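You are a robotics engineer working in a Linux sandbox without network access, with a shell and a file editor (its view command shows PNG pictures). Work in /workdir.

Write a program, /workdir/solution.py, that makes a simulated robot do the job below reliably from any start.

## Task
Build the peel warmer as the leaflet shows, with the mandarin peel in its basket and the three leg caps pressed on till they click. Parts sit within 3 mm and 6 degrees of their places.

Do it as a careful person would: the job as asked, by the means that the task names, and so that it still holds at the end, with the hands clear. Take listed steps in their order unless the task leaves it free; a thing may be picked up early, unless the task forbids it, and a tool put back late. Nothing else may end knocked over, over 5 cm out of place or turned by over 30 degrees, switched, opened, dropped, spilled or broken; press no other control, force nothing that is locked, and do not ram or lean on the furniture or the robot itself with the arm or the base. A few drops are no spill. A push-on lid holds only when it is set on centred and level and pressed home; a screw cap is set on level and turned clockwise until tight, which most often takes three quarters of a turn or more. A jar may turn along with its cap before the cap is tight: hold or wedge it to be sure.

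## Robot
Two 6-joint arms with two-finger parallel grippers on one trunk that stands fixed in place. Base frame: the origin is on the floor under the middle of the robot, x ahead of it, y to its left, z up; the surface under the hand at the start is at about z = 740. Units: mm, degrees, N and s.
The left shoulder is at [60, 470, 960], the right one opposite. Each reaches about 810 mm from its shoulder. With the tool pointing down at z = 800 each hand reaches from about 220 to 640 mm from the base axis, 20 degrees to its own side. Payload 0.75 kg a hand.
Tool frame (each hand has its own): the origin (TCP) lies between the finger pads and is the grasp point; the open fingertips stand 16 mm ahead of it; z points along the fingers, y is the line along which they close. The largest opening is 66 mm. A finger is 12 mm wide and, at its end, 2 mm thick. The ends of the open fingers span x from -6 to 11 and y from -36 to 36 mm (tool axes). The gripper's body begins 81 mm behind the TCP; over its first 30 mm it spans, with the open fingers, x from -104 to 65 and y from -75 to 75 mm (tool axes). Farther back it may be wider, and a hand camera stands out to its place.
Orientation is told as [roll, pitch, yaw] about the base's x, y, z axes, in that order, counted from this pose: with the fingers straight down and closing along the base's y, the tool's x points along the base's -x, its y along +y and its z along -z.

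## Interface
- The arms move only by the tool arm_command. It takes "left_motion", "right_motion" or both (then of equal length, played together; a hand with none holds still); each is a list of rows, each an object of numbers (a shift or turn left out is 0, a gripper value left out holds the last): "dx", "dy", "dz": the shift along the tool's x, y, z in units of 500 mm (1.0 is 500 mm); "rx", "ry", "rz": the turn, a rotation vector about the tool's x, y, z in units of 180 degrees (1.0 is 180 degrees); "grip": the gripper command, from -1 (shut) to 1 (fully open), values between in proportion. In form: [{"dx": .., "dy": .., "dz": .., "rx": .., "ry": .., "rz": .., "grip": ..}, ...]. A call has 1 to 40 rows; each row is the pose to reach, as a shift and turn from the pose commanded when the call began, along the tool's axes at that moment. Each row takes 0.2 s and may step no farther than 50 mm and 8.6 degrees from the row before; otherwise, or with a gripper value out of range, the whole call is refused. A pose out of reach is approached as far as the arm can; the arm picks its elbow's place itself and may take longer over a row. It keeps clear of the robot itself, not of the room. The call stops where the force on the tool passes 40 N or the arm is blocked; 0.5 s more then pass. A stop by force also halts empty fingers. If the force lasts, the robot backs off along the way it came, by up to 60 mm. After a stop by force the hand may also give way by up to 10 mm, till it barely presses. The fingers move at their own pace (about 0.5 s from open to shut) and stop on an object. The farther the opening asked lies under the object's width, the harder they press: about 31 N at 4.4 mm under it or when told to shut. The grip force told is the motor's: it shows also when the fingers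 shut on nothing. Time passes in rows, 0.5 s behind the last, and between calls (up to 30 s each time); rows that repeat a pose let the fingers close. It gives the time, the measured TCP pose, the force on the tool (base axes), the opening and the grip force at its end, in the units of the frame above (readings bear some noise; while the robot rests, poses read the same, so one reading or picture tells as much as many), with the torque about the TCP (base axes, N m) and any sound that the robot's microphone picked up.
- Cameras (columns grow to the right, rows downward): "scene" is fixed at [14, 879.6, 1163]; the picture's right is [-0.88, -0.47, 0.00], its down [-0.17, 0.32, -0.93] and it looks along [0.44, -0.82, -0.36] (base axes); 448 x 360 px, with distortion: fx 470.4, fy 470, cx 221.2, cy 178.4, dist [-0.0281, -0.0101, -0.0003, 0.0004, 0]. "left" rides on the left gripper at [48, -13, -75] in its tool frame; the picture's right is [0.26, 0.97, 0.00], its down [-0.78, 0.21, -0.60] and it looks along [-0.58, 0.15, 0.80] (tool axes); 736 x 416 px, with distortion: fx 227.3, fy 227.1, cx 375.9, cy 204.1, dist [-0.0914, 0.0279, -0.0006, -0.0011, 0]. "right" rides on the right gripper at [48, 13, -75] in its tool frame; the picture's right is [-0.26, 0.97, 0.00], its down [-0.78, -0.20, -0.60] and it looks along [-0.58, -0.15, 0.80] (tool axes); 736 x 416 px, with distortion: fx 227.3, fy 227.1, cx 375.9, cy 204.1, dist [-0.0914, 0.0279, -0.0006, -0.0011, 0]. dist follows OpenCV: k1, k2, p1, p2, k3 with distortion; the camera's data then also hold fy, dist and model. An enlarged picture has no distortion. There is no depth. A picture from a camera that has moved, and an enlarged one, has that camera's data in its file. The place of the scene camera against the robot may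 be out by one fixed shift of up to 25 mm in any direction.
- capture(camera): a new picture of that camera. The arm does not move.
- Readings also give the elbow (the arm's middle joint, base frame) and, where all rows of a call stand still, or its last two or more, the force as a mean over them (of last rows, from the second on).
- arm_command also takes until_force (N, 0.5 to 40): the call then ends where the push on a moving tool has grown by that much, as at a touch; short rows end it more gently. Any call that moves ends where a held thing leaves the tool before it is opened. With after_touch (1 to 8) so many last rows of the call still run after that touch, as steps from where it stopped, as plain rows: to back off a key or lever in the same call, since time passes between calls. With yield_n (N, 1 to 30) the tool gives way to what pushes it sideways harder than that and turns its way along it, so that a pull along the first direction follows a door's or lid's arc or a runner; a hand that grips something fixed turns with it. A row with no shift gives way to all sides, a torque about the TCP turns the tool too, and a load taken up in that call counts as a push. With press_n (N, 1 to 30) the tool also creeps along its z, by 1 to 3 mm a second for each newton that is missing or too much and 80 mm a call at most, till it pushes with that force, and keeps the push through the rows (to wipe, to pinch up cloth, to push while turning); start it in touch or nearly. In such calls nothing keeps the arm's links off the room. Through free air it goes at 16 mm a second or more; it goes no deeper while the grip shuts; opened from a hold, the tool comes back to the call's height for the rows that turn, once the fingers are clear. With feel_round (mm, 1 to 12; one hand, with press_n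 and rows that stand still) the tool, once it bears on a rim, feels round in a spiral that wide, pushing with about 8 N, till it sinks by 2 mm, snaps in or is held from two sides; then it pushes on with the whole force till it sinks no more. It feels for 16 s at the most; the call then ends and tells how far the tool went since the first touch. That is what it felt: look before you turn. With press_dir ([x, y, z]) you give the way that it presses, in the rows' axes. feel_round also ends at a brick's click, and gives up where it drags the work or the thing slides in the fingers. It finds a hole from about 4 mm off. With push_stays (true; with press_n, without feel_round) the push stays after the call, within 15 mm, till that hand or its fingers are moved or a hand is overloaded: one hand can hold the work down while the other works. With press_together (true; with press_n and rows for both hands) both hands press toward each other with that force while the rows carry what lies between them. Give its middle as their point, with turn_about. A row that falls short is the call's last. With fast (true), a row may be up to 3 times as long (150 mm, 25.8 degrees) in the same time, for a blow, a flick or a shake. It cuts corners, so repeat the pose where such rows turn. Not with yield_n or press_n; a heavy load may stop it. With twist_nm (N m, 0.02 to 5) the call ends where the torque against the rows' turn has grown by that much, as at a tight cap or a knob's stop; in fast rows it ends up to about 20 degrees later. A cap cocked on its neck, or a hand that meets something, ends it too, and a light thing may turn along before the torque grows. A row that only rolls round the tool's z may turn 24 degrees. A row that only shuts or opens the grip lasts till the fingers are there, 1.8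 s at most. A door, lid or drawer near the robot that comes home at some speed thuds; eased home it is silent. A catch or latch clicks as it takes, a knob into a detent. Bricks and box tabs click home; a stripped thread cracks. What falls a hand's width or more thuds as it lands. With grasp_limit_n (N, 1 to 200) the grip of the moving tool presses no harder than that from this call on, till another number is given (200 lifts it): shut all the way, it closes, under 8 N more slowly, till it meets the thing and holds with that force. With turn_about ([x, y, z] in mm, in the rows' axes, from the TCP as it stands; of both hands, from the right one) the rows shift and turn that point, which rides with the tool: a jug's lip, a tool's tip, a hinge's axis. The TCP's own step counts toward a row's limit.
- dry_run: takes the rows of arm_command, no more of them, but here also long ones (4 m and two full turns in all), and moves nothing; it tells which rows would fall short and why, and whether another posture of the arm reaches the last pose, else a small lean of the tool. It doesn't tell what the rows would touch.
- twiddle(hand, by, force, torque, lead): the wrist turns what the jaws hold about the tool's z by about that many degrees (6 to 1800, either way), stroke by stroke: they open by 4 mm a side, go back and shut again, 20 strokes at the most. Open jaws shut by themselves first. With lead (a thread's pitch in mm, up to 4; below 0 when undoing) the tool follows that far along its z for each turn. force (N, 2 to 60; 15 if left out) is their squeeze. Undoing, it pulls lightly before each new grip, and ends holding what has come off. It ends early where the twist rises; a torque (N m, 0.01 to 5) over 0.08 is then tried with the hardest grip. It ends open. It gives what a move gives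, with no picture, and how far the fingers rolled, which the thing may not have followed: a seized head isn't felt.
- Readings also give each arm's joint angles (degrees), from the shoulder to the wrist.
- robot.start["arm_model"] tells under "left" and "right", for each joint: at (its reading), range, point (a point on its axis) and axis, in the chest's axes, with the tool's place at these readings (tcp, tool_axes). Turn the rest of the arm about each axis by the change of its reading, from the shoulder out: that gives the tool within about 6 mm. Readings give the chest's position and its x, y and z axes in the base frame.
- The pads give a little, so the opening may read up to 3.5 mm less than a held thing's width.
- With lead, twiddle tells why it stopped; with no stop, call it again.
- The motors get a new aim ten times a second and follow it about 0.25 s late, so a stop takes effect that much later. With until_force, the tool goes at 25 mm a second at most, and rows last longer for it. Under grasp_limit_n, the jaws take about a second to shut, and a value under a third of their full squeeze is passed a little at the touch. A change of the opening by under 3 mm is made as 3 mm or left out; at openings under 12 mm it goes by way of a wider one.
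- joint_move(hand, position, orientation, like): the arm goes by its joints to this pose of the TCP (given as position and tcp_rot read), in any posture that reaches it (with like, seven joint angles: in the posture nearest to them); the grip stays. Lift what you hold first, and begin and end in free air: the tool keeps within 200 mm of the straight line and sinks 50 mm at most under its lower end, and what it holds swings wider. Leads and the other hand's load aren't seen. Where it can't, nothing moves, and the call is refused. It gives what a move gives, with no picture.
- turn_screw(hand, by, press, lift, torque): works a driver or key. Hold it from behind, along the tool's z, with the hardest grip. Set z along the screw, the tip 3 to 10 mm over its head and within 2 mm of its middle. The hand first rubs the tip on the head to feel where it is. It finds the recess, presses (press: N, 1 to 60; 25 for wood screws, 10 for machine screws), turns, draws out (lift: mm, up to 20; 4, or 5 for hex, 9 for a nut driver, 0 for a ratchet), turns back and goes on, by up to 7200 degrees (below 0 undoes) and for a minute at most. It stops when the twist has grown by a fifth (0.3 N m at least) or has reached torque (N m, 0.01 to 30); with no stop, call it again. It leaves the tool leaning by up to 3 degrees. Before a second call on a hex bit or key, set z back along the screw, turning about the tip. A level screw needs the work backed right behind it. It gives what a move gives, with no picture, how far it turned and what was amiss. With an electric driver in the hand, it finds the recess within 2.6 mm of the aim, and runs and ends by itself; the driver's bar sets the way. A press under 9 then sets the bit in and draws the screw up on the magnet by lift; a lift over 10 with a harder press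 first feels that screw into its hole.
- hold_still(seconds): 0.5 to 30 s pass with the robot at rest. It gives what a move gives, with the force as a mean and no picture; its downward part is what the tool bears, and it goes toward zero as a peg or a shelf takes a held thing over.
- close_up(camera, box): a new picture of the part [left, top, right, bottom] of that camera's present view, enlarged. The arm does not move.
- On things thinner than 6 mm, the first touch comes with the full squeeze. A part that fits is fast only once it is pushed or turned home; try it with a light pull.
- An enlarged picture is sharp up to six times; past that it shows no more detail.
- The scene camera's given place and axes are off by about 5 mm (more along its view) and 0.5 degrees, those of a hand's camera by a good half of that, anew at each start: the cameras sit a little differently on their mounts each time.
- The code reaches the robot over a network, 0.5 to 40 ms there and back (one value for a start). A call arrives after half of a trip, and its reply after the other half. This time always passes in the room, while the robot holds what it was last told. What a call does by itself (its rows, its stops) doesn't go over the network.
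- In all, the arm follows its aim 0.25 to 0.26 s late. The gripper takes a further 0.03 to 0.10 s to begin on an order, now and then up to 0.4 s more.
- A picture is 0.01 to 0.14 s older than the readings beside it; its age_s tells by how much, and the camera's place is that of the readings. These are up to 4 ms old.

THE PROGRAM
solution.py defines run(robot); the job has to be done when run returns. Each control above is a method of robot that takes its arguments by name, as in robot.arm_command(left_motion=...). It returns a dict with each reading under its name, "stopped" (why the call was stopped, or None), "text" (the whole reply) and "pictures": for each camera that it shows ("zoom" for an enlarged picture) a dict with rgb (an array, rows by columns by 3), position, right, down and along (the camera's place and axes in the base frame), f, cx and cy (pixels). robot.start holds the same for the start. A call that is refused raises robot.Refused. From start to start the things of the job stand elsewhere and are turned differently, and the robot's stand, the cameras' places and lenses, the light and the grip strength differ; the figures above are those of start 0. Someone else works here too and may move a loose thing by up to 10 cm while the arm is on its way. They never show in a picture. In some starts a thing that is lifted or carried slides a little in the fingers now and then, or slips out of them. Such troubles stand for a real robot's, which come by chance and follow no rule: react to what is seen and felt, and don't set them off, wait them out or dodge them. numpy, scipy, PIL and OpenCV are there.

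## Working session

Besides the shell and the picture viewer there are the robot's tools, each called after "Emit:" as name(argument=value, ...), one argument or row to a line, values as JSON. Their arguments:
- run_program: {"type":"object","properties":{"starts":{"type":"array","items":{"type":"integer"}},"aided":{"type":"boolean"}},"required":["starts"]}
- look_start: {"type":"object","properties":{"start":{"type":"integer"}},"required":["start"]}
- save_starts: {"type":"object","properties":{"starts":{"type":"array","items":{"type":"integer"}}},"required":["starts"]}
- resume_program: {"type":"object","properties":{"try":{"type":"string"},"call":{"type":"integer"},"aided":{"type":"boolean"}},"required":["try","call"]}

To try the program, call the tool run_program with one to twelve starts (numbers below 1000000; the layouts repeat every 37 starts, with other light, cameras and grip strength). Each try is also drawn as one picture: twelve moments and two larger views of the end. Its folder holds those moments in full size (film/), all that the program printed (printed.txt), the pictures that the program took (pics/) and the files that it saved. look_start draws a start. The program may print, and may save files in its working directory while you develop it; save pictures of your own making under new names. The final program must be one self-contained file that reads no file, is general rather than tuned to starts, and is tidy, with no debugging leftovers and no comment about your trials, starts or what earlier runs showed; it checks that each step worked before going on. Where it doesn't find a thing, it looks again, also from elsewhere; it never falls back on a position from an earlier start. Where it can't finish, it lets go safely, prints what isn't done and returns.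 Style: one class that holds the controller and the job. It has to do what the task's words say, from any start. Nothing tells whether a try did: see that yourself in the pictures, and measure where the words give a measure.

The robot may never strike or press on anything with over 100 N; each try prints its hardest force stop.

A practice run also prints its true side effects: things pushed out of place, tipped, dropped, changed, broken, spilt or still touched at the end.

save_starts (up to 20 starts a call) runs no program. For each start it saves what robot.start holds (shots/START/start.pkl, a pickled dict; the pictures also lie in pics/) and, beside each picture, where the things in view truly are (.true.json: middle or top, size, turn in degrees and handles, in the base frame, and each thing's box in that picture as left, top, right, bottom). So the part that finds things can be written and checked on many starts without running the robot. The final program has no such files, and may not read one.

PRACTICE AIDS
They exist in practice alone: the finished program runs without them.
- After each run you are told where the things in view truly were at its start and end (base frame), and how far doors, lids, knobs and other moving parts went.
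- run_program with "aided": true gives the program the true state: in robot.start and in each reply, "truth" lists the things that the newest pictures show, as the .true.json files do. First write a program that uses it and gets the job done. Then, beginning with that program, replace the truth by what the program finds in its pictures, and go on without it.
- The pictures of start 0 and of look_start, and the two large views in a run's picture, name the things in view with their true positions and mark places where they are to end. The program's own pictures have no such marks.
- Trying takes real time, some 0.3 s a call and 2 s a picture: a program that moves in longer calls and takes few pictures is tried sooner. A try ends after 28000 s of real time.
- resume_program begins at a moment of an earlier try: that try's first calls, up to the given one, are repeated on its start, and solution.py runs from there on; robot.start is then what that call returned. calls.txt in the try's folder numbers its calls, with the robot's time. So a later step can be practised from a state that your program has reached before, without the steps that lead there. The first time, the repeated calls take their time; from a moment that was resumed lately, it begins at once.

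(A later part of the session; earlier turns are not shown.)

```bash
cd /workdir && ls -la . src tools scratch runs && wc -l src/*.py && cat src/a_geom.py src/d_kin.py src/e_ctl.py
```

```text
.:
total 64
drwxr-xr-x  9 agent agent  4096 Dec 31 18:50 .
drwxr-xr-x 22 root  root   4096 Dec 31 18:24 ..
drwxr-xr-x  2 agent agent  4096 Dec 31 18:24 pics
drwxr-xr-x 10 agent agent  4096 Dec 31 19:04 runs
drwxr-xr-x  2 agent agent  4096 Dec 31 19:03 scratch
drwxr-xr-x 39 agent agent  4096 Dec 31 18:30 shots
-rw-r--r--  1 agent agent 25278 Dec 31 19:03 solution.py
drwxr-xr-x  2 agent agent  4096 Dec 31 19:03 src
drwxr-xr-x  3 agent agent  4096 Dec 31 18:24 start0
drwxr-xr-x  2 agent agent  4096 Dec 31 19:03 tools

runs:
total 40
drwxr-xr-x 10 agent agent 4096 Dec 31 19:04 .
drwxr-xr-x  9 agent agent 4096 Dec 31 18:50 ..
drwxr-xr-x  4 agent agent 4096 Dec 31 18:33 003_start0
drwxr-xr-x  4 agent agent 4096 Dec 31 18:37 004_start0
drwxr-xr-x  4 agent agent 4096 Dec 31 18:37 005_start0
drwxr-xr-x  4 agent agent 4096 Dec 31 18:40 006_start0
drwxr-xr-x  4 agent agent 4096 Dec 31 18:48 007_start0
drwxr-xr-x  4 agent agent 4096 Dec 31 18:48 007_start22
drwxr-xr-x  4 agent agent 4096 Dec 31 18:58 008_start0
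drwxr-xr-x  4 agent agent 4096 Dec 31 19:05 009_start22

scratch:
total 3424
drwxr-xr-x 2 agent agent    4096 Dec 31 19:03 .
drwxr-xr-x 9 agent agent    4096 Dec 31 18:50 ..
-rw-r--r-- 1 agent agent   65078 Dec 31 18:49 E_0_left.pkl
-rw-r--r-- 1 agent agent   66384 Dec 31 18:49 E_0_right.pkl
-rw-r--r-- 1 agent agent   65078 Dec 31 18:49 E_22_left.pkl
-rw-r--r-- 1 agent agent   66384 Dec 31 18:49 E_22_right.pkl
-rw-r--r-- 1 agent agent 1390985 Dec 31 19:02 a.png
-rw-r--r-- 1 agent agent    1301 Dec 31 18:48 an1.py
-rw-r--r-- 1 agent agent    1640 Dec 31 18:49 an2.py
-rw-r--r-- 1 agent agent 1322534 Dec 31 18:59 b.png
-rw-r--r-- 1 agent agent  380053 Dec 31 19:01 cal.pkl
-rw-r--r-- 1 agent agent     910 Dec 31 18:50 f1.py
-rw-r--r-- 1 agent agent    1084 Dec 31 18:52 f2.py
-rw-r--r-- 1 agent agent    1237 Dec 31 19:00 f3.py
-rw-r--r-- 1 agent agent     859 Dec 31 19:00 f4.py
-rw-r--r-- 1 agent agent    1966 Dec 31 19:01 f5.py
-rw-r--r-- 1 agent agent   23744 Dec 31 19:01 r_0_left.pkl
-rw-r--r-- 1 agent agent   23744 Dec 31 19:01 r_0_right.pkl
-rw-r--r-- 1 agent agent   23744 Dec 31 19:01 r_22_left.pkl
-rw-r--r-- 1 agent agent   23744 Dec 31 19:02 r_22_right.pkl
-rw-r--r-- 1 agent agent    1118 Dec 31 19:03 x1.py

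src:
total 44
drwxr-xr-x 2 agent agent  4096 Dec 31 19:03 .
drwxr-xr-x 9 agent agent  4096 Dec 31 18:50 ..
-rw-r--r-- 1 agent agent  1722 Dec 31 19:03 a_geom.py
-rw-r--r-- 1 agent agent 12955 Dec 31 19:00 b_vis.py
-rw-r--r-- 1 agent agent   501 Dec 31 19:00 c_shapes.py
-rw-r--r-- 1 agent agent  3643 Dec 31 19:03 d_kin.py
-rw-r--r-- 1 agent agent  4463 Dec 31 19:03 e_ctl.py

tools:
total 48
drwxr-xr-x 2 agent agent 4096 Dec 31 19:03 .
drwxr-xr-x 9 agent agent 4096 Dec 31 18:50 ..
-rw-r--r-- 1 agent agent 4931 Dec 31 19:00 dev.py
-rw-r--r-- 1 agent agent 1731 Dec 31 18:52 exp2.py
-rw-r--r-- 1 agent agent 3215 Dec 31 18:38 explib.py
-rw-r--r-- 1 agent agent  876 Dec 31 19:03 hooks.py
-rw-r--r-- 1 agent agent 1271 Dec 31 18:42 kin.py
-rwxr-xr-x 1 agent agent  115 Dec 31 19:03 mk.sh
-rw-r--r-- 1 agent agent  838 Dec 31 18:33 mont.py
-rw-r--r-- 1 agent agent  722 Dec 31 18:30 summ.py
-rw-r--r-- 1 agent agent  312 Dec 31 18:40 truth.py
   68 src/a_geom.py
  244 src/b_vis.py
   10 src/c_shapes.py
   88 src/d_kin.py
   91 src/e_ctl.py
  501 total
from types import SimpleNamespace as Record

import cv2
import numpy as np
from scipy.spatial.transform import Rotation

EX, EY, EZ = np.eye(3)


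def unit(v):
    v = np.asarray(v, float)
    return v / np.maximum(np.linalg.norm(v, axis=-1, keepdims=True), 1e-9)


def turn(vector):
    """Rotation matrix of a rotation vector (radians)."""
    return cv2.Rodrigues(np.asarray(vector, float))[0]


def turn_vector(matrix):
    return Rotation.from_matrix(matrix).as_rotvec()


def swing(a, b):
    """The shortest rotation that takes direction a to direction b."""
    axis = np.cross(unit(a), unit(b))
    if np.linalg.norm(axis) < 1e-9:
        axis = 1e-9 * np.cross(a, [0.3, 0.5, 0.8])
    return turn(axis / np.linalg.norm(axis) * np.radians(angle(a, b)))


def angle(a, b):
    return np.degrees(np.arccos(np.clip(unit(a) @ unit(b), -1, 1)))


def pose(position=(0, 0, 0), rotation=np.eye(3)):
    result = np.eye(4)
    result[:3, :3], result[:3, 3] = rotation, position
    return result


def inverse(frame):
    return pose(-frame[:3, :3].T @ frame[:3, 3], frame[:3, :3].T)


def apply(frame, points):
    return np.asarray(points, float) @ frame[:3, :3].T + frame[:3, 3]


def shifted(frame, shift):
    return pose(frame[:3, 3] + shift, frame[:3, :3])


def nudged(frame, twist):
    """A frame shifted by twist[:3] and turned about its origin by twist[3:]."""
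    return pose(frame[:3, 3] + twist[:3], turn(twist[3:]) @ frame[:3, :3])


def twist_to(start, goal):
    return np.r_[goal[:3, 3] - start[:3, 3], turn_vector(goal[:3, :3] @ start[:3, :3].T)]


def about_z(degrees):
    return turn(EZ * np.radians(degrees))


def angle_of(frame):
    return np.degrees(np.linalg.norm(turn_vector(frame[:3, :3])))


HANDS = ("left", "right")
TOOL_DOWN = np.diag([-1.0, 1.0, -1.0])
JOINT_LOW = np.radians([-150, -60, 8, -168, 8, -168])
JOINT_HIGH = np.radians([150, 78, 150, 168, 120, 168])


def about_y(radians):
    return turn(EY * radians)


def leaning(azimuth, lean):
    """Tool axes with the fingers leaning toward an azimuth, the camera behind them."""
    return about_z(azimuth) @ about_y(-np.radians(lean)) @ TOOL_DOWN


def chain(arm, q):
    """The tool's pose at some joint angles, with each joint's axis and a point on it."""
    waist = turn(EZ * q[0])
    upper, fore = waist @ about_y(q[1]), waist @ about_y(q[1] + q[2])
    rolled = fore @ turn(EZ * q[3])
    hand = rolled @ about_y(q[4]) @ turn(EZ * q[5])
    elbow = arm.shoulder + arm.links[0] * upper[:, 2]
    wrist = elbow + arm.links[1] * fore[:, 2]
    axes = np.array([EZ, waist[:, 1], waist[:, 1], fore[:, 2], rolled[:, 1], hand[:, 2]])
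    points = np.array([arm.shoulder, arm.shoulder, elbow, wrist, wrist, wrist])
    return pose(wrist + arm.links[2] * hand[:, 2], hand), axes, points


def forward(arm, q):
    return chain(arm, q)[0]


def jacobian(arm, q, point):
    """The twist of the hand about a point, for each joint's turn."""
    _, axes, points = chain(arm, q)
    return np.vstack([np.cross(axes, point - points).T, axes.T])


def solve_joints(arm, frame):
    """Joint angles for a tool pose, with the elbow up and the wrist bent down."""
    upper, fore, tool = arm.links
    x, y, z = frame[:3, 3] - tool * frame[:3, 2] - arm.shoulder
    bend = np.arccos(np.clip((x * x + y * y + z * z - upper ** 2 - fore ** 2) / (2 * upper * fore), -1, 1))
    waist = np.arctan2(y, x)
    shoulder = np.arctan2(np.hypot(x, y), z) - np.arctan2(fore * np.sin(bend), upper + fore * np.cos(bend))
    rest = (turn(EZ * waist) @ about_y(shoulder + bend)).T @ frame[:3, :3]
    return np.array([waist, shoulder, bend, np.arctan2(rest[1, 2], rest[0, 2]),
                     np.arccos(np.clip(rest[2, 2], -1, 1)), np.arctan2(rest[2, 1], -rest[2, 0])])


def joint_errors(arm, q, trim):
    """How far the links stand from the motors' readings: an offset, and a sag under their weight."""
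    tool, axes, points = chain(arm, q)
    centres = np.array([(points[1] + points[2]) / 2, (points[2] + points[3]) / 2, tool[:3, 3] - 110 * tool[:3, 2]])
    carried = np.array([[1, 1, 1], [0, 1, 1], [0, 0, 1], [0, 0, 1]])
    levers = carried @ centres - carried.sum(axis=1)[:, None] * points[1:5]
    torque = 0.009 * (axes[1:5, 1] * levers[:, 0] - axes[1:5, 0] * levers[:, 1])
    return np.radians(trim[:6] + np.r_[0, trim[6:10] * torque, 0])


def camera_mount(arm, trim):
    return arm.mount @ pose(trim[10:13], turn(np.radians(trim[13:16])))


def camera_at(arm, q, trim):
    return forward(arm, q + joint_errors(arm, q, trim)) @ camera_mount(arm, trim)


def tool_at(arm, q):
    """Where the fingers truly are at these readings."""
    return camera_at(arm, q, arm.trim) @ inverse(arm.eye)


def joints_for(arm, tool):
    """The readings at which the fingers truly have this pose."""
    links = solve_joints(arm, tool @ arm.eye @ inverse(camera_mount(arm, arm.trim)))
    return links - joint_errors(arm, links - np.radians(arm.trim[:6]), arm.trim)


def strain(q):
    """How awkward a posture is; infinite past the joints' ends."""
    if (q < JOINT_LOW).any() or (q > JOINT_HIGH).any():
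        return np.inf
    _, _, elbow, roll, pitch, spin = np.abs(np.degrees(q))
    return (max(0, 45 - elbow) / 12) ** 2 + (max(0, 30 - pitch) / 8) ** 2 + (max(0, elbow - 125) / 12) ** 2 \
        + (roll / 90) ** 2 + (max(0, spin - 120) / 25) ** 2 + (max(0, pitch - 105) / 8) ** 2


class PeelWarmerJob:
    """The arm controller and the job."""

    def __init__(self, robot):
        self.robot = robot
        self.arms = {hand: self.describe_arm(hand) for hand in HANDS}
        self.read(robot.start)

    # ---- Arms

    def describe_arm(self, hand):
        start = self.robot.start
        model = start["arm_model"][hand]
        shoulder, elbow, wrist = (np.array(model["point"][k]) for k in (1, 3, 5))
        links = np.linalg.norm([elbow - shoulder, wrist - elbow, model["tcp"] - wrist], axis=1)
        mount = inverse(self.read_pose(start, hand)) @ self.picture_pose(start["pictures"][hand])
        lag = np.radians([[-0.06, -1.2, -0.45, -0.1, -0.2, -0.15], [0.06, 0.35, 0.45, 0.1, 0.1, 0.15]])
        return Record(hand=hand, shoulder=shoulder + start["chest position"], links=links, mount=mount, eye=mount,
                      trim=np.zeros(16), lag=lag, aim=None, opening=66.0)

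    @staticmethod
    def read_pose(reading, hand):
        rotation = Rotation.from_euler("xyz", reading[hand + "_tcp_rot"], degrees=True).as_matrix()
        return pose(reading[hand + "_position"], rotation @ TOOL_DOWN)

    @staticmethod
    def picture_pose(picture):
        axes = np.array([picture["right"], picture["down"], picture["along"]]).T
        return pose(picture["position"], Rotation.from_matrix(axes).as_matrix())

    def read(self, reading):
        for hand, arm in self.arms.items():
            arm.q = solve_joints(arm, self.read_pose(reading, hand))
            arm.width = reading[hand + "_gripper_width"]
        return reading

    def take_aim(self, arm):
        """Give the motors a known aim at the arm's present place."""
        aim = forward(arm, arm.q + arm.lag.mean(axis=0))
        angles = Rotation.from_matrix(aim[:3, :3] @ TOOL_DOWN).as_euler("xyz", degrees=True)
        self.read(self.robot.joint_move(hand=arm.hand, position=aim[:3, 3].tolist(), orientation=angles.tolist()))
        arm.aim = solve_joints(arm, aim)

    def send(self, arm, aims, pace=45.0, rest=2, **options):
        """Lead the motors through some joint aims, at most pace (mm) in a row, and let them rest."""
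        rows, last = [], arm.aim
        for aim in aims:
            count = 1
            while True:
                steps = [last + (aim - last) * k / count for k in range(count + 1)]
                frames = [forward(arm, q) for q in steps]
                moves = np.array([twist_to(a, b) for a, b in zip(frames, frames[1:])])
                excess = max(np.linalg.norm(moves[:, :3], axis=1).max() / pace,
                             np.degrees(np.linalg.norm(moves[:, 3:], axis=1).max()) / 8,
                             np.degrees(np.abs(aim - last).max()) / count / 12)
                if excess <= 1:
                    break
                count = int(np.ceil(count * excess))
            rows += steps[1:]
            last = aim
        rows += [last] * rest
        while rows:
            origin, batch = inverse(forward(arm, arm.aim)), []
            for q in rows[:40]:
                step = origin @ forward(arm, q)
                if batch and angle_of(step) > 150:
                    break
                values = np.r_[step[:3, 3] / 500, turn_vector(step[:3, :3]) / np.pi, arm.opening / 33 - 1]
                batch.append(dict(zip(("dx", "dy", "dz", "rx", "ry", "rz", "grip"), values.tolist())))
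            reply = self.read(self.robot.arm_command(**{arm.hand + "_motion": batch}, **options))
            arm.aim, rows = rows[len(batch) - 1], rows[len(batch):]
        return reply

    def drive(self, arm, path, pace=45.0, rest=2, learn=True):
        """Bring the readings along a joint path. Each aim leads its joint by the lag that friction causes."""
        aims, last, lead = [], arm.q, np.clip(arm.aim - arm.q, *arm.lag)
        start = arm.q
        for q in path:
            way = np.clip((q - last) / np.radians(0.06), -1, 1)
            lead = lead + np.abs(way) * (np.where(way > 0, arm.lag[1], arm.lag[0]) - lead)
            aims.append(q + lead)
            last = q
        reply = self.send(arm, aims, pace, rest)
        if learn and rest:
            before = path[-2] if len(path) > 1 else start
            for side, sign in enumerate((-1, 1)):
                moved = (sign * (arm.q - before) > np.radians(0.15)) & (sign * way > 0.9)
                arm.lag[side] += 0.4 * moved * np.clip(arm.aim - arm.q - arm.lag[side], -0.015, 0.015)
        return reply
```

```bash
cd /workdir && cat src/b_vis.py src/c_shapes.py tools/hooks.py tools/mk.sh tools/dev.py scratch/x1.py
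```

```text
def shape(*lathes):
    """A solid made of lathes: each is a list of axis places and a closed, anticlockwise
    (radius, height) outline. A third number in a corner weighs its edge in pictures."""
    faces, corners = [], []
    for places, outline in lathes:
        points = np.array([p[:2] for p in outline], float)
        ahead = np.roll(points, -1, axis=0)
        normal = unit((ahead - points)[:, ::-1] * [1, -1])
        for place in places:
            for k, corner in enumerate(outline):
                if points[k, 0] > 0 or ahead[k, 0] > 0:
                    faces.append([*place, *points[k], *ahead[k], *normal[k]])
                if points[k, 0] > 0:
                    weight = corner[2] if len(corner) > 2 else 0.0
                    corners.append([*place, *points[k], *normal[k - 1], *normal[k], weight])
    faces = np.array(faces)
    radius = (np.hypot(faces[:, 0], faces[:, 1]) + faces[:, 2]).max()
    return Record(faces=faces, corners=np.array(corners), radius=radius, height=faces[:, 3].max())


def hidden_by_solid(solid, frame, points, eye):
    """Which points a solid hides from the eye: rays against the cones of its faces."""
    local = inverse(frame)
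    points, eye = apply(local, points), apply(local, eye)
    length = np.linalg.norm(eye - points, axis=1)[:, None]
    ray = (eye - points) / length
    ox, oy, r0, z0, r1, z1 = solid.faces.T[:6]
    dr, dz = r1 - r0, z1 - z0
    x, y, z = points[:, :1] - ox, points[:, 1:2] - oy, points[:, 2:] - z0
    vx, vy, vz = ray[:, :1], ray[:, 1:2], ray[:, 2:]
    edge = r0 * dz + z * dr
    a = (vx * vx + vy * vy) * dz * dz - (vz * dr) ** 2 + 1e-12
    b = (x * vx + y * vy) * dz * dz - edge * vz * dr
    c = (x * x + y * y) * dz * dz - edge * edge
    root = np.sqrt(np.maximum(b * b - a * c, 0))
    hidden = np.zeros(len(points), bool)
    for t in ((-b - root) / a, (-b + root) / a):
        u, w = np.hypot(x + t * vx, y + t * vy) - r0, z + t * vz
        along = (u * dr + w * dz) / (dr * dr + dz * dz)
        on_face = (np.abs(u * dz - w * dr) < 1e-3 * np.hypot(dr, dz)) & (along >= 0) & (along <= 1)
        hidden |= (on_face & (t > 0.8) & (t < length)).any(axis=1)
    return hidden


def hidden_by_hull(planes, points, eye):
    """Which points a convex body (rows of n.x + d <= 0) hides from the eye."""
    start = points @ planes[:, :3].T + planes[:, 3]
    slope = (eye - points) @ planes[:, :3].T + 1e-12
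    t = -start / slope
    enter = np.where(slope < 0, t, 0).max(axis=1)
    return np.maximum(enter, 0) < np.minimum(np.where(slope > 0, t, 1).min(axis=1), 1)


def outline(solid, frame, eye, spacing, clear=False):
    """Points, tangents and weights along the edges that a solid shows to the eye,
    in the solid's frame. Nothing of a clear solid hides its own edges."""
    local_eye = apply(inverse(frame), eye)
    points, tangents, weights = [], [], []
    for ox, oy, r, z, ar, az, br, bz, crease in solid.corners:
        phi = np.linspace(0, 2 * np.pi, max(12, int(2 * np.pi * r / spacing)), endpoint=False)
        out = np.c_[np.cos(phi), np.sin(phi), 0 * phi]
        ring = out * r + [ox, oy, z]
        sight = local_eye - ring
        radial = (sight * out).sum(axis=1)
        first, second = ar * radial + az * sight[:, 2] > 0, br * radial + bz * sight[:, 2] > 0
        convex = ar * bz - az * br > 0
        weight = np.where(first != second, float(convex), crease * (first | clear))
        points.append(ring)
        tangents.append(np.c_[-out[:, 1], out[:, 0], 0 * phi])
        weights.append(weight)
    for ox, oy, r0, z0, r1, z1, nr, nz in solid.faces[solid.faces[:, 6] > 0.05]:
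        x, y, z = local_eye - [ox, oy, z0]
        cosine = (r0 - nz * z / nr) / max(np.hypot(x, y), 1e-6)
        count = int(round(np.hypot(r1 - r0, z1 - z0) / spacing))
        if abs(cosine) < 1 and count:
            for phi in np.arctan2(y, x) + np.arccos(cosine) * np.array([-1, 1]):
                out = np.array([np.cos(phi), np.sin(phi), 0])
                step = out * (r1 - r0) + EZ * (z1 - z0)
                points.append(out * r0 + [ox, oy, z0] + (np.arange(count)[:, None] + 0.5) / count * step)
                tangents.append(np.tile(unit(step), (count, 1)))
                weights.append(np.ones(count))
    points, tangents, weights = (np.concatenate(x) for x in (points, tangents, weights))
    keep = weights > 0
    if not clear:
        keep[keep] = ~hidden_by_solid(solid, np.eye(4), points[keep], local_eye)
    return points[keep], tangents[keep], weights[keep]


def project(view, points):
    """Pixels and depths of points in a view."""
    local = (np.asarray(points, float) - view.frame[:3, 3]) @ view.frame[:3, :3]
    depth = np.maximum(local[..., 2:], 1.0)
    return local[..., :2] / depth * view.f + view.centre, local[..., 2]


def inside(view, pixels, margin=3):
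    size = np.array(view.rgb.shape[1::-1])
    return ((pixels > margin) & (pixels < size - 1 - margin)).all(axis=-1)


def visible_edges(view, solid, frame, spacing, others=(), clear=False):
    """The outline of a solid, less what lies outside the view or behind other things."""
    eye = view.frame[:3, 3]
    points, tangents, weights = outline(solid, frame, eye, spacing, clear)
    world = apply(frame, points)
    pixels, depth = project(view, world)
    keep = inside(view, pixels) & (depth > 20)
    for planes in view.fingers:
        keep &= ~hidden_by_hull(planes, world, eye)
    for other, other_frame in others:
        if keep.any():
            keep[keep] = ~hidden_by_solid(other, other_frame, world[keep], eye)
    return points[keep], tangents[keep], weights[keep]


def sample(image, pixels):
    pixels = pixels.astype(np.float32)
    return cv2.remap(image, pixels[..., 0], pixels[..., 1], cv2.INTER_LINEAR, borderMode=cv2.BORDER_REPLICATE)


def edge_normals(view, world, tangents):
    pixels = project(view, world)[0]
    along = unit(project(view, world + 0.1 * tangents)[0] - pixels)
    return pixels, along[:, ::-1] * [1, -1]


def edge_peaks(view, pixels, normals, reach):
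    """Offsets and strengths (0 to 1) of the colour steps on each point's normal."""
    offsets = np.arange(-reach - 2, reach + 3.0)
    line = pixels[:, None] + offsets[:, None] * normals[:, None]
    along = (normals[:, ::-1] * [1, -1])[:, None]
    strips = [sample(view.smooth, line + k * along) for k in (-2, -1, 0, 1, 2)]
    profile = np.mean(strips, axis=0)
    step = np.linalg.norm(profile[:, 2:] - profile[:, :-2], axis=2)
    sideways = np.linalg.norm(strips[3] + strips[4] - strips[0] - strips[1], axis=2)[:, 2:-2] / 3
    before, here, after = step[:, :-2], step[:, 1:-1], step[:, 2:]
    noise = view.noise * (profile[:, 2:-2].mean(axis=2) + 25)
    peak = (here > before) & (here >= after) & (here > 0.5 * noise)
    exact = offsets[2:-2] + 0.5 * (before - after) / np.minimum(before - 2 * here + after, -1e-9) * peak
    return exact, peak * here ** 2 / (here ** 2 + noise ** 2 + 9 * sideways ** 2)


def twist_rows(view, world, origin, normals):
    """How far each point's picture moves along its normal with a twist about the origin."""
    pixels, depth = project(view, world)
    rays = (pixels - view.centre) / view.f
    pull = np.c_[normals, -(normals * rays).sum(axis=1)] @ view.frame[:3, :3].T * (view.f / depth)[:, None]
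    return np.c_[pull, np.cross(world - origin, pull)]


def refine(views, solid, frame, slack, others=(), clear=False, blur=(5, 3, 2, 1.3, 1.0)):
    """Fit a solid's pose to the edges in some views. Slack holds the spread (mm, degrees) that the
    starting pose is trusted to. Gives the pose, the share of edges found and the fit's information."""
    start, prior = frame, np.diag(1 / np.repeat([slack[0], np.radians(slack[1])], 3) ** 2)
    found, information, count = 0.0, prior, 0
    for sigma in blur:
        tracks = []
        for view in views:
            scale = view.f / np.linalg.norm(frame[:3, 3] - view.frame[:3, 3])
            points, tangents, weights = visible_edges(view, solid, frame, 5 / scale, others, clear)
            if len(points) > 12:
                pixels, normals = edge_normals(view, apply(frame, points), tangents @ frame[:3, :3].T)
                tracks.append((view, points, weights, pixels, normals,
                               *edge_peaks(view, pixels, normals, int(2.5 * sigma + 2))))
        if not tracks:
            return Record(frame=start, found=0.0, information=prior, count=0)
        for _ in range(4):
            information, gradient, hits, count = prior.copy(), prior @ twist_to(frame, start), 0.0, 0.0
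            for view, points, weights, pixels, normals, offsets, strength in tracks:
                world = apply(frame, points)
                gaps = offsets - ((project(view, world)[0] - pixels) * normals).sum(axis=1)[:, None]
                match = strength * np.exp(-0.5 * (gaps / sigma) ** 2)
                total = match.sum(axis=1)
                trust = weights * total / (total + 0.25)
                rows = twist_rows(view, world, frame[:3, 3], normals)
                information += rows.T @ (rows * trust[:, None]) / (4 * sigma) ** 2
                gradient += rows.T @ (trust * (match * gaps).sum(axis=1) / (total + 1e-9)) / (4 * sigma) ** 2
                hits += weights @ match.max(axis=1)
                count += weights.sum()
            frame = nudged(frame, np.linalg.solve(information, gradient))
            found = hits / count
    return Record(frame=frame, found=found, information=information, count=count)


def make_view(picture, frame, fingers=()):
    """A picture without distortion, ready for edge search."""
    rgb = np.ascontiguousarray(picture["rgb"])
    if "dist" in picture:
        lens = np.array([[picture["f"], 0, picture["cx"]], [0, picture["fy"], picture["cy"]], [0, 0, 1]])
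        plain = lens.copy()
        plain[1, 1] = picture["f"]
        rgb = cv2.undistort(rgb, lens, np.asarray(picture["dist"]), None, plain)
    smooth = cv2.GaussianBlur(rgb.astype(np.float32), (0, 0), 0.8)
    tone = np.log(smooth + 25)
    grain = np.median(np.linalg.norm(tone[::4, 2::4] - tone[::4, :-2:4], axis=2))
    return Record(rgb=rgb, smooth=smooth, tone=tone, noise=max(0.025, 2.0 * grain), frame=frame, f=picture["f"],
                  centre=np.array([picture["cx"], picture["cy"]]), fingers=fingers)


def edge_maps(view, shrink, spread):
    """For eight directions, how well an edge with that normal lies near each pixel of a shrunk view."""
    tone = cv2.GaussianBlur(view.tone, (0, 0), 0.4 * shrink) if shrink > 1 else view.tone
    gx, gy = (cv2.Sobel(tone, cv2.CV_32F, *d, scale=0.25 * max(1, 0.6 * shrink)) for d in ((1, 0), (0, 1)))
    size = (tone.shape[1] // shrink, tone.shape[0] // shrink)
    xx, xy, yy = (cv2.resize(m.sum(axis=2)[:size[1] * shrink, :size[0] * shrink], size, interpolation=cv2.INTER_AREA)
                  for m in (gx * gx, gx * gy, gy * gy))
    power = xx + yy + 1e-9
    maps = []
    for phi in np.arange(8) * np.pi / 8:
        across = (xx * np.cos(phi) ** 2 + 2 * xy * np.cos(phi) * np.sin(phi) + yy * np.sin(phi) ** 2) / power
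        match = (across ** 6 * power / (power + (2 * view.noise) ** 2)).astype(np.float32)
        maps.append(cv2.GaussianBlur(match, (0, 0), spread))
    maps = np.array(maps)
    return maps - 0.7 * maps.mean(axis=0)


def search(view, solid, frames, reach, others=(), clear=False, keep=4):
    """Slide each trial pose across the view by up to reach (mm) and give the best few places."""
    eye = view.frame[:3, 3]
    distance = np.linalg.norm(frames[0][:3, 3] - eye)
    shrink = int(np.clip(round(view.f / distance * solid.radius / 45), 1, 4))
    maps = edge_maps(view, shrink, 1.0)
    cell = shrink * distance / view.f
    half = int(reach / cell) + 1
    padded = np.pad(maps, ((0, 0), (half, half), (half, half)))
    results = []
    for frame in frames:
        points, tangents, weights = visible_edges(view, solid, frame, 3 * cell, others, clear)
        if len(points) < 12:
            continue
        pixels, normals = edge_normals(view, apply(frame, points), tangents @ frame[:3, :3].T)
        bins = np.round(np.arctan2(normals[:, 1], normals[:, 0]) * 8 / np.pi).astype(int) % 8
        cells = np.minimum(((pixels + 0.5) / shrink).astype(int), np.array(maps.shape[:0:-1]) - 1)
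        score = np.zeros((2 * half + 1, 2 * half + 1), np.float32)
        for (u, v), k, weight in zip(cells, bins, weights):
            score += weight * padded[k, v:v + 2 * half + 1, u:u + 2 * half + 1]
        v, u = np.unravel_index(score.argmax(), score.shape)
        middle = apply(frame, EZ * solid.height / 2)
        pixel = project(view, middle)[0] + shrink * np.array([u - half, v - half])
        ray = view.frame[:3, :3] @ np.r_[(pixel - view.centre) / view.f, 1]
        results.append((score.max() / (weights.sum() + 10), shifted(frame, eye + ray * project(view, middle)[1] - middle)))
    return [frame for _, frame in sorted(results, key=lambda r: -r[0])[:keep]]


AXIS = [(0, 0)]
SOCKETS = [(62 * np.cos(a), 62 * np.sin(a)) for a in np.radians([0, 120, 240])]
SHAPES = {
    "base": shape((AXIS, [(0, 0), (79.8, 0), (79.8, 10, .3), (78.2, 12, .3), (0, 12)]),
                  (SOCKETS, [(5.1, 12), (11.9, 12, .3), (10.4, 30, .7), (6, 30, .5), (5.1, 28.6, .7)]),
                  (AXIS, [(0, 12), (3.6, 12, .5), (3.6, 15.6), (2.5, 17.5), (0, 17.5)]),
                  (AXIS, [(29.9, 12), (33.8, 12), (33.8, 15.2), (32.8, 16.2), (30.9, 16.2), (29.9, 15.2)])),
}


import pickle, time, io
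class Spy:
    """development only: logs every call"""
    def __init__(s,robot): s._r=robot; s.log=[]; s.start=robot.start; s.Refused=robot.Refused; s.tag=''; s.job=None
    def __getattr__(s,n):
        f=getattr(s._r,n)
        def g(**k):
            r=f(**k)
            d={a:b for a,b in r.items() if a not in('text','pictures') and not a.startswith('chest')}
            d['pictures']={c:{a:(cv2.imencode('.jpg',b[...,::-1],[1,96,cv2.IMWRITE_JPEG_SAMPLING_FACTOR,cv2.IMWRITE_JPEG_SAMPLING_FACTOR_444])[1] if a=='rgb' else b) for a,b in p.items()} for c,p in r.get('pictures',{}).items()}
            d.update(call=n,args={a:b for a,b in k.items() if 'motion' not in a},tag=s.tag); s.log.append(d); s.last=r
            return r
        return g
    def note(s,**k): s.log[-1].update(k)
    def save(s): pickle.dump(s.log,open('log.pkl','wb'))
#!/bin/bash
# mk.sh extra.py : development build
cd /workdir; cat src/[a-y]_*.py tools/hooks.py "$@" > solution.py
import sys,pickle,time,glob,os
sys.path.insert(0,'/workdir/tools')
from mont import mont
for f in ('a_geom','b_vis','c_shapes'):
    if os.path.exists(f'/workdir/src/{f}.py'): exec(open(f'/workdir/src/{f}.py').read())
np.set_printoptions(precision=2,suppress=True,linewidth=200)
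def camframe(p):
    return pose(p['position'],Rotation.from_matrix(np.array([p['right'],p['down'],p['along']]).T).as_matrix())
def draw(view,items,scale=1,others=()):
    im=cv2.resize(view.rgb,None,fx=scale,fy=scale,interpolation=cv2.INTER_CUBIC)
    for it in items:
        s,T=it[:2]; col=it[2] if len(it)>2 else (0,255,0)
        sc=view.f/np.linalg.norm(T[:3,3]-view.frame[:3,3])
        P,_,w=visible_edges(view,s,T,5/sc/scale,others,len(it)>3 and it[3])
        for (u,v),k in zip((project(view,apply(T,P))[0]+.5)*scale-.5,w):
            cv2.circle(im,(int(u*16),int(v*16)),10,col if k==1 else (255,255,0),-1,cv2.LINE_AA,4)
    return im
def hough(fits,places,rr,zz,step=0.1,nphi=72,power=1.0):
    R,Z=np.meshgrid(np.arange(*rr,step),np.arange(*zz,step)[::-1]); acc=np.zeros(R.shape); cnt=np.zeros(R.shape)+1e-9
    for v,T in fits:
        gx,gy=(cv2.Sobel(v.tone,cv2.CV_32F,*d,scale=.25) for d in((1,0),(0,1)))
        G=np.dstack([(gx*gx).sum(2),(gx*gy).sum(2),(gy*gy).sum(2)])
        for ox,oy in places:
            for ph in np.linspace(0,2*np.pi,nphi,endpoint=False)+np.random.rand():
                o=np.array([np.cos(ph),np.sin(ph),0]); P=apply(T,R[...,None]*o+Z[...,None]*EZ+[ox,oy,0])
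                px=project(v,P)[0]; t=T[:3,:3]@np.array([-o[1],o[0],0])
                a=unit(project(v,P[::10,::10].reshape(-1,3).mean(0)+.1*t)[0]-project(v,P[::10,::10].reshape(-1,3).mean(0))[0]); n=np.array([a[1],-a[0]])
                g=sample(G,px); s=g[...,0]*n[0]**2+2*g[...,1]*n[0]*n[1]+g[...,2]*n[1]**2; tot=g[...,0]+g[...,2]+1e-9
                m=inside(v,px); s=np.maximum(s,0); acc+=m*(s/tot)**3*np.minimum(np.sqrt(s),.25)**power; cnt+=m
    return acc/cnt,rr,zz,step
def hshow(H,zoom=2,prof=None):
    A,rr,zz,step=H; A=(A-A.min())/(np.percentile(A,99.9)-A.min()); im=cv2.applyColorMap((np.clip(A,0,1)**.8*255).astype(np.uint8),cv2.COLORMAP_INFERNO)[...,::-1]
    im=np.ascontiguousarray(cv2.resize(im,None,fx=zoom,fy=zoom)); k=zoom/step; X=lambda r:int((r-rr[0])*k+zoom/2); Y=lambda z:int((zz[1]-step-z)*k+zoom/2)
    for r in range(int(np.ceil(rr[0])),int(rr[1])+1):
        cv2.line(im,(X(r),0),(X(r),8 if r%5 else 16),(255,255,255),1)
        if r%5==0: cv2.putText(im,str(r),(X(r)+2,26),0,.4,(255,255,255),1)
    for z in range(int(np.ceil(zz[0])),int(zz[1])+1):
        cv2.line(im,(0,Y(z)),(8 if z%5 else 16,Y(z)),(255,255,255),1)
        if z%5==0: cv2.putText(im,str(z),(18,Y(z)+4),0,.4,(255,255,255),1)
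    if prof is not None: cv2.polylines(im,[np.array([(X(p[0]),Y(p[1])) for p in prof])],True,(0,255,0),1)
    return im
def hpeaks(H,n=8):
    from scipy.ndimage import maximum_filter
    A,rr,zz,step=H; m=(A==maximum_filter(A,int(.7/step)|1)); i,j=np.nonzero(m); o=np.argsort(-A[i,j])[:n]
    return [(round(rr[0]+j[k]*step,1),round(zz[1]-step-i[k]*step,1),int(100*A[i[k],j[k]]/A.max())) for k in o]
def fitgeom(make,x0,data,sig=None,iters=4,clear=False,others=lambda T:(),blur=(2,1.3,1)):
    """jointly refine outline numbers x and the poses in data=[(view,T)]"""
    x=np.array(x0,float); data=[list(d) for d in data]; n=len(x); sig=np.full(n,1.0) if sig is None else np.array(sig,float)
    from scipy.spatial import cKDTree
    for it in range(iters):
        S=make(x); H=np.diag(1/sig**2); g=(np.array(x0)-x)/sig**2; fs=[]
        SS=[make(x+0.05*np.eye(n)[k]) for k in range(n)]
        for d in data:
            v=d[0]; r=refine([v],S,d[1],(10,10),others(d[1]),clear,blur=blur); T=d[1]=r.frame; fs.append(r.found)
            sc=v.f/np.linalg.norm(T[:3,3]-v.frame[:3,3]); P,t,w=visible_edges(v,S,T,5/sc,others(T),clear); W=apply(T,P)
            px,nr=edge_normals(v,W,t@T[:3,:3].T); off,st=edge_peaks(v,px,nr,7); s=2.0 if it<iters/2 else 1.2
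            m=st*np.exp(-.5*(off/s)**2); tot=m.sum(1); tr=w*tot/(tot+.25)/(4*s)**2; gap=(m*off).sum(1)/(tot+1e-9)
            A=twist_rows(v,W,T[:3,3],nr); B=np.zeros((len(P),n))
            P0,t0,_=outline(S,T,v.frame[:3,3],5/sc,clear)
            for k in range(n):
                Pk,tk,_=outline(SS[k],T,v.frame[:3,3],5/sc,clear); dd,j=cKDTree(Pk).query(P,k=1)
                Q=Pk[j]+tk[j]*((P-Pk[j])*tk[j]).sum(1)[:,None]
                rad=np.linalg.norm(Q-P,axis=1)
                e=((project(v,apply(T,Q))[0]-px)*nr).sum(1)/0.05
                B[:,k]=np.where((np.abs(e)<2.5*sc)&(rad<.6),e,0)
            AA=A.T@(A*tr[:,None])+np.diag([1e-2]*3+[10]*3); AB=A.T@(B*tr[:,None]); Ai=np.linalg.inv(AA)
            H+=B.T@(B*tr[:,None])-AB.T@Ai@AB; g+=B.T@(tr*gap)-AB.T@Ai@(A.T@(tr*gap))
        x+=np.clip(np.linalg.solve(H,g)*1.3,-.6,.6)
    print('found',np.round(fs,2)); print('x',x); print('sd',np.sqrt(np.diag(np.linalg.inv(H))))
    return x,data
def run(robot):
    r=Spy(robot); j=PeelWarmerJob(r)
    try:
        for h in HANDS:
            a=j.arms[h]; j.take_aim(a); r.note(aim=a.aim,q=a.q,h=h,k='aim')
        j.drive(j.arms['right'],[joints_for(j.arms['right'],pose([330,-400,1000],TOOL_DOWN))])
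        for h in HANDS:
            a=j.arms[h]; s=1 if h=='left' else -1
            T=pose([480,s*10,920],leaning(-s*47,30))
            def go(T,k,rest=2,**o):
                q=joints_for(a,T); j.drive(a,[q],rest=rest,**o); r.note(aim=a.aim,q=a.q,goal=q,h=h,k=k,err=twist_to(T,tool_at(a,a.q)),lag=a.lag.copy())
            go(T,'first')
            for k in range(5):
                j.send(a,[a.aim],rest=1); r.note(aim=a.aim,q=a.q,h=h,k='still',err=twist_to(T,tool_at(a,a.q)))
            rng=np.random.default_rng(0)
            for n in range(8):
                T2=shifted(T,rng.uniform(-1,1,3)*[15,15,20])
                go(T2,'move')
                for k in range(3): go(T2,'fix')
            for n in range(8): go(shifted(T,[0,0,20-5*n]),'down',rest=1)
            j.drive(a,[joints_for(a,pose([330,s*400,1000],TOOL_DOWN))])
    finally: r.save()
```

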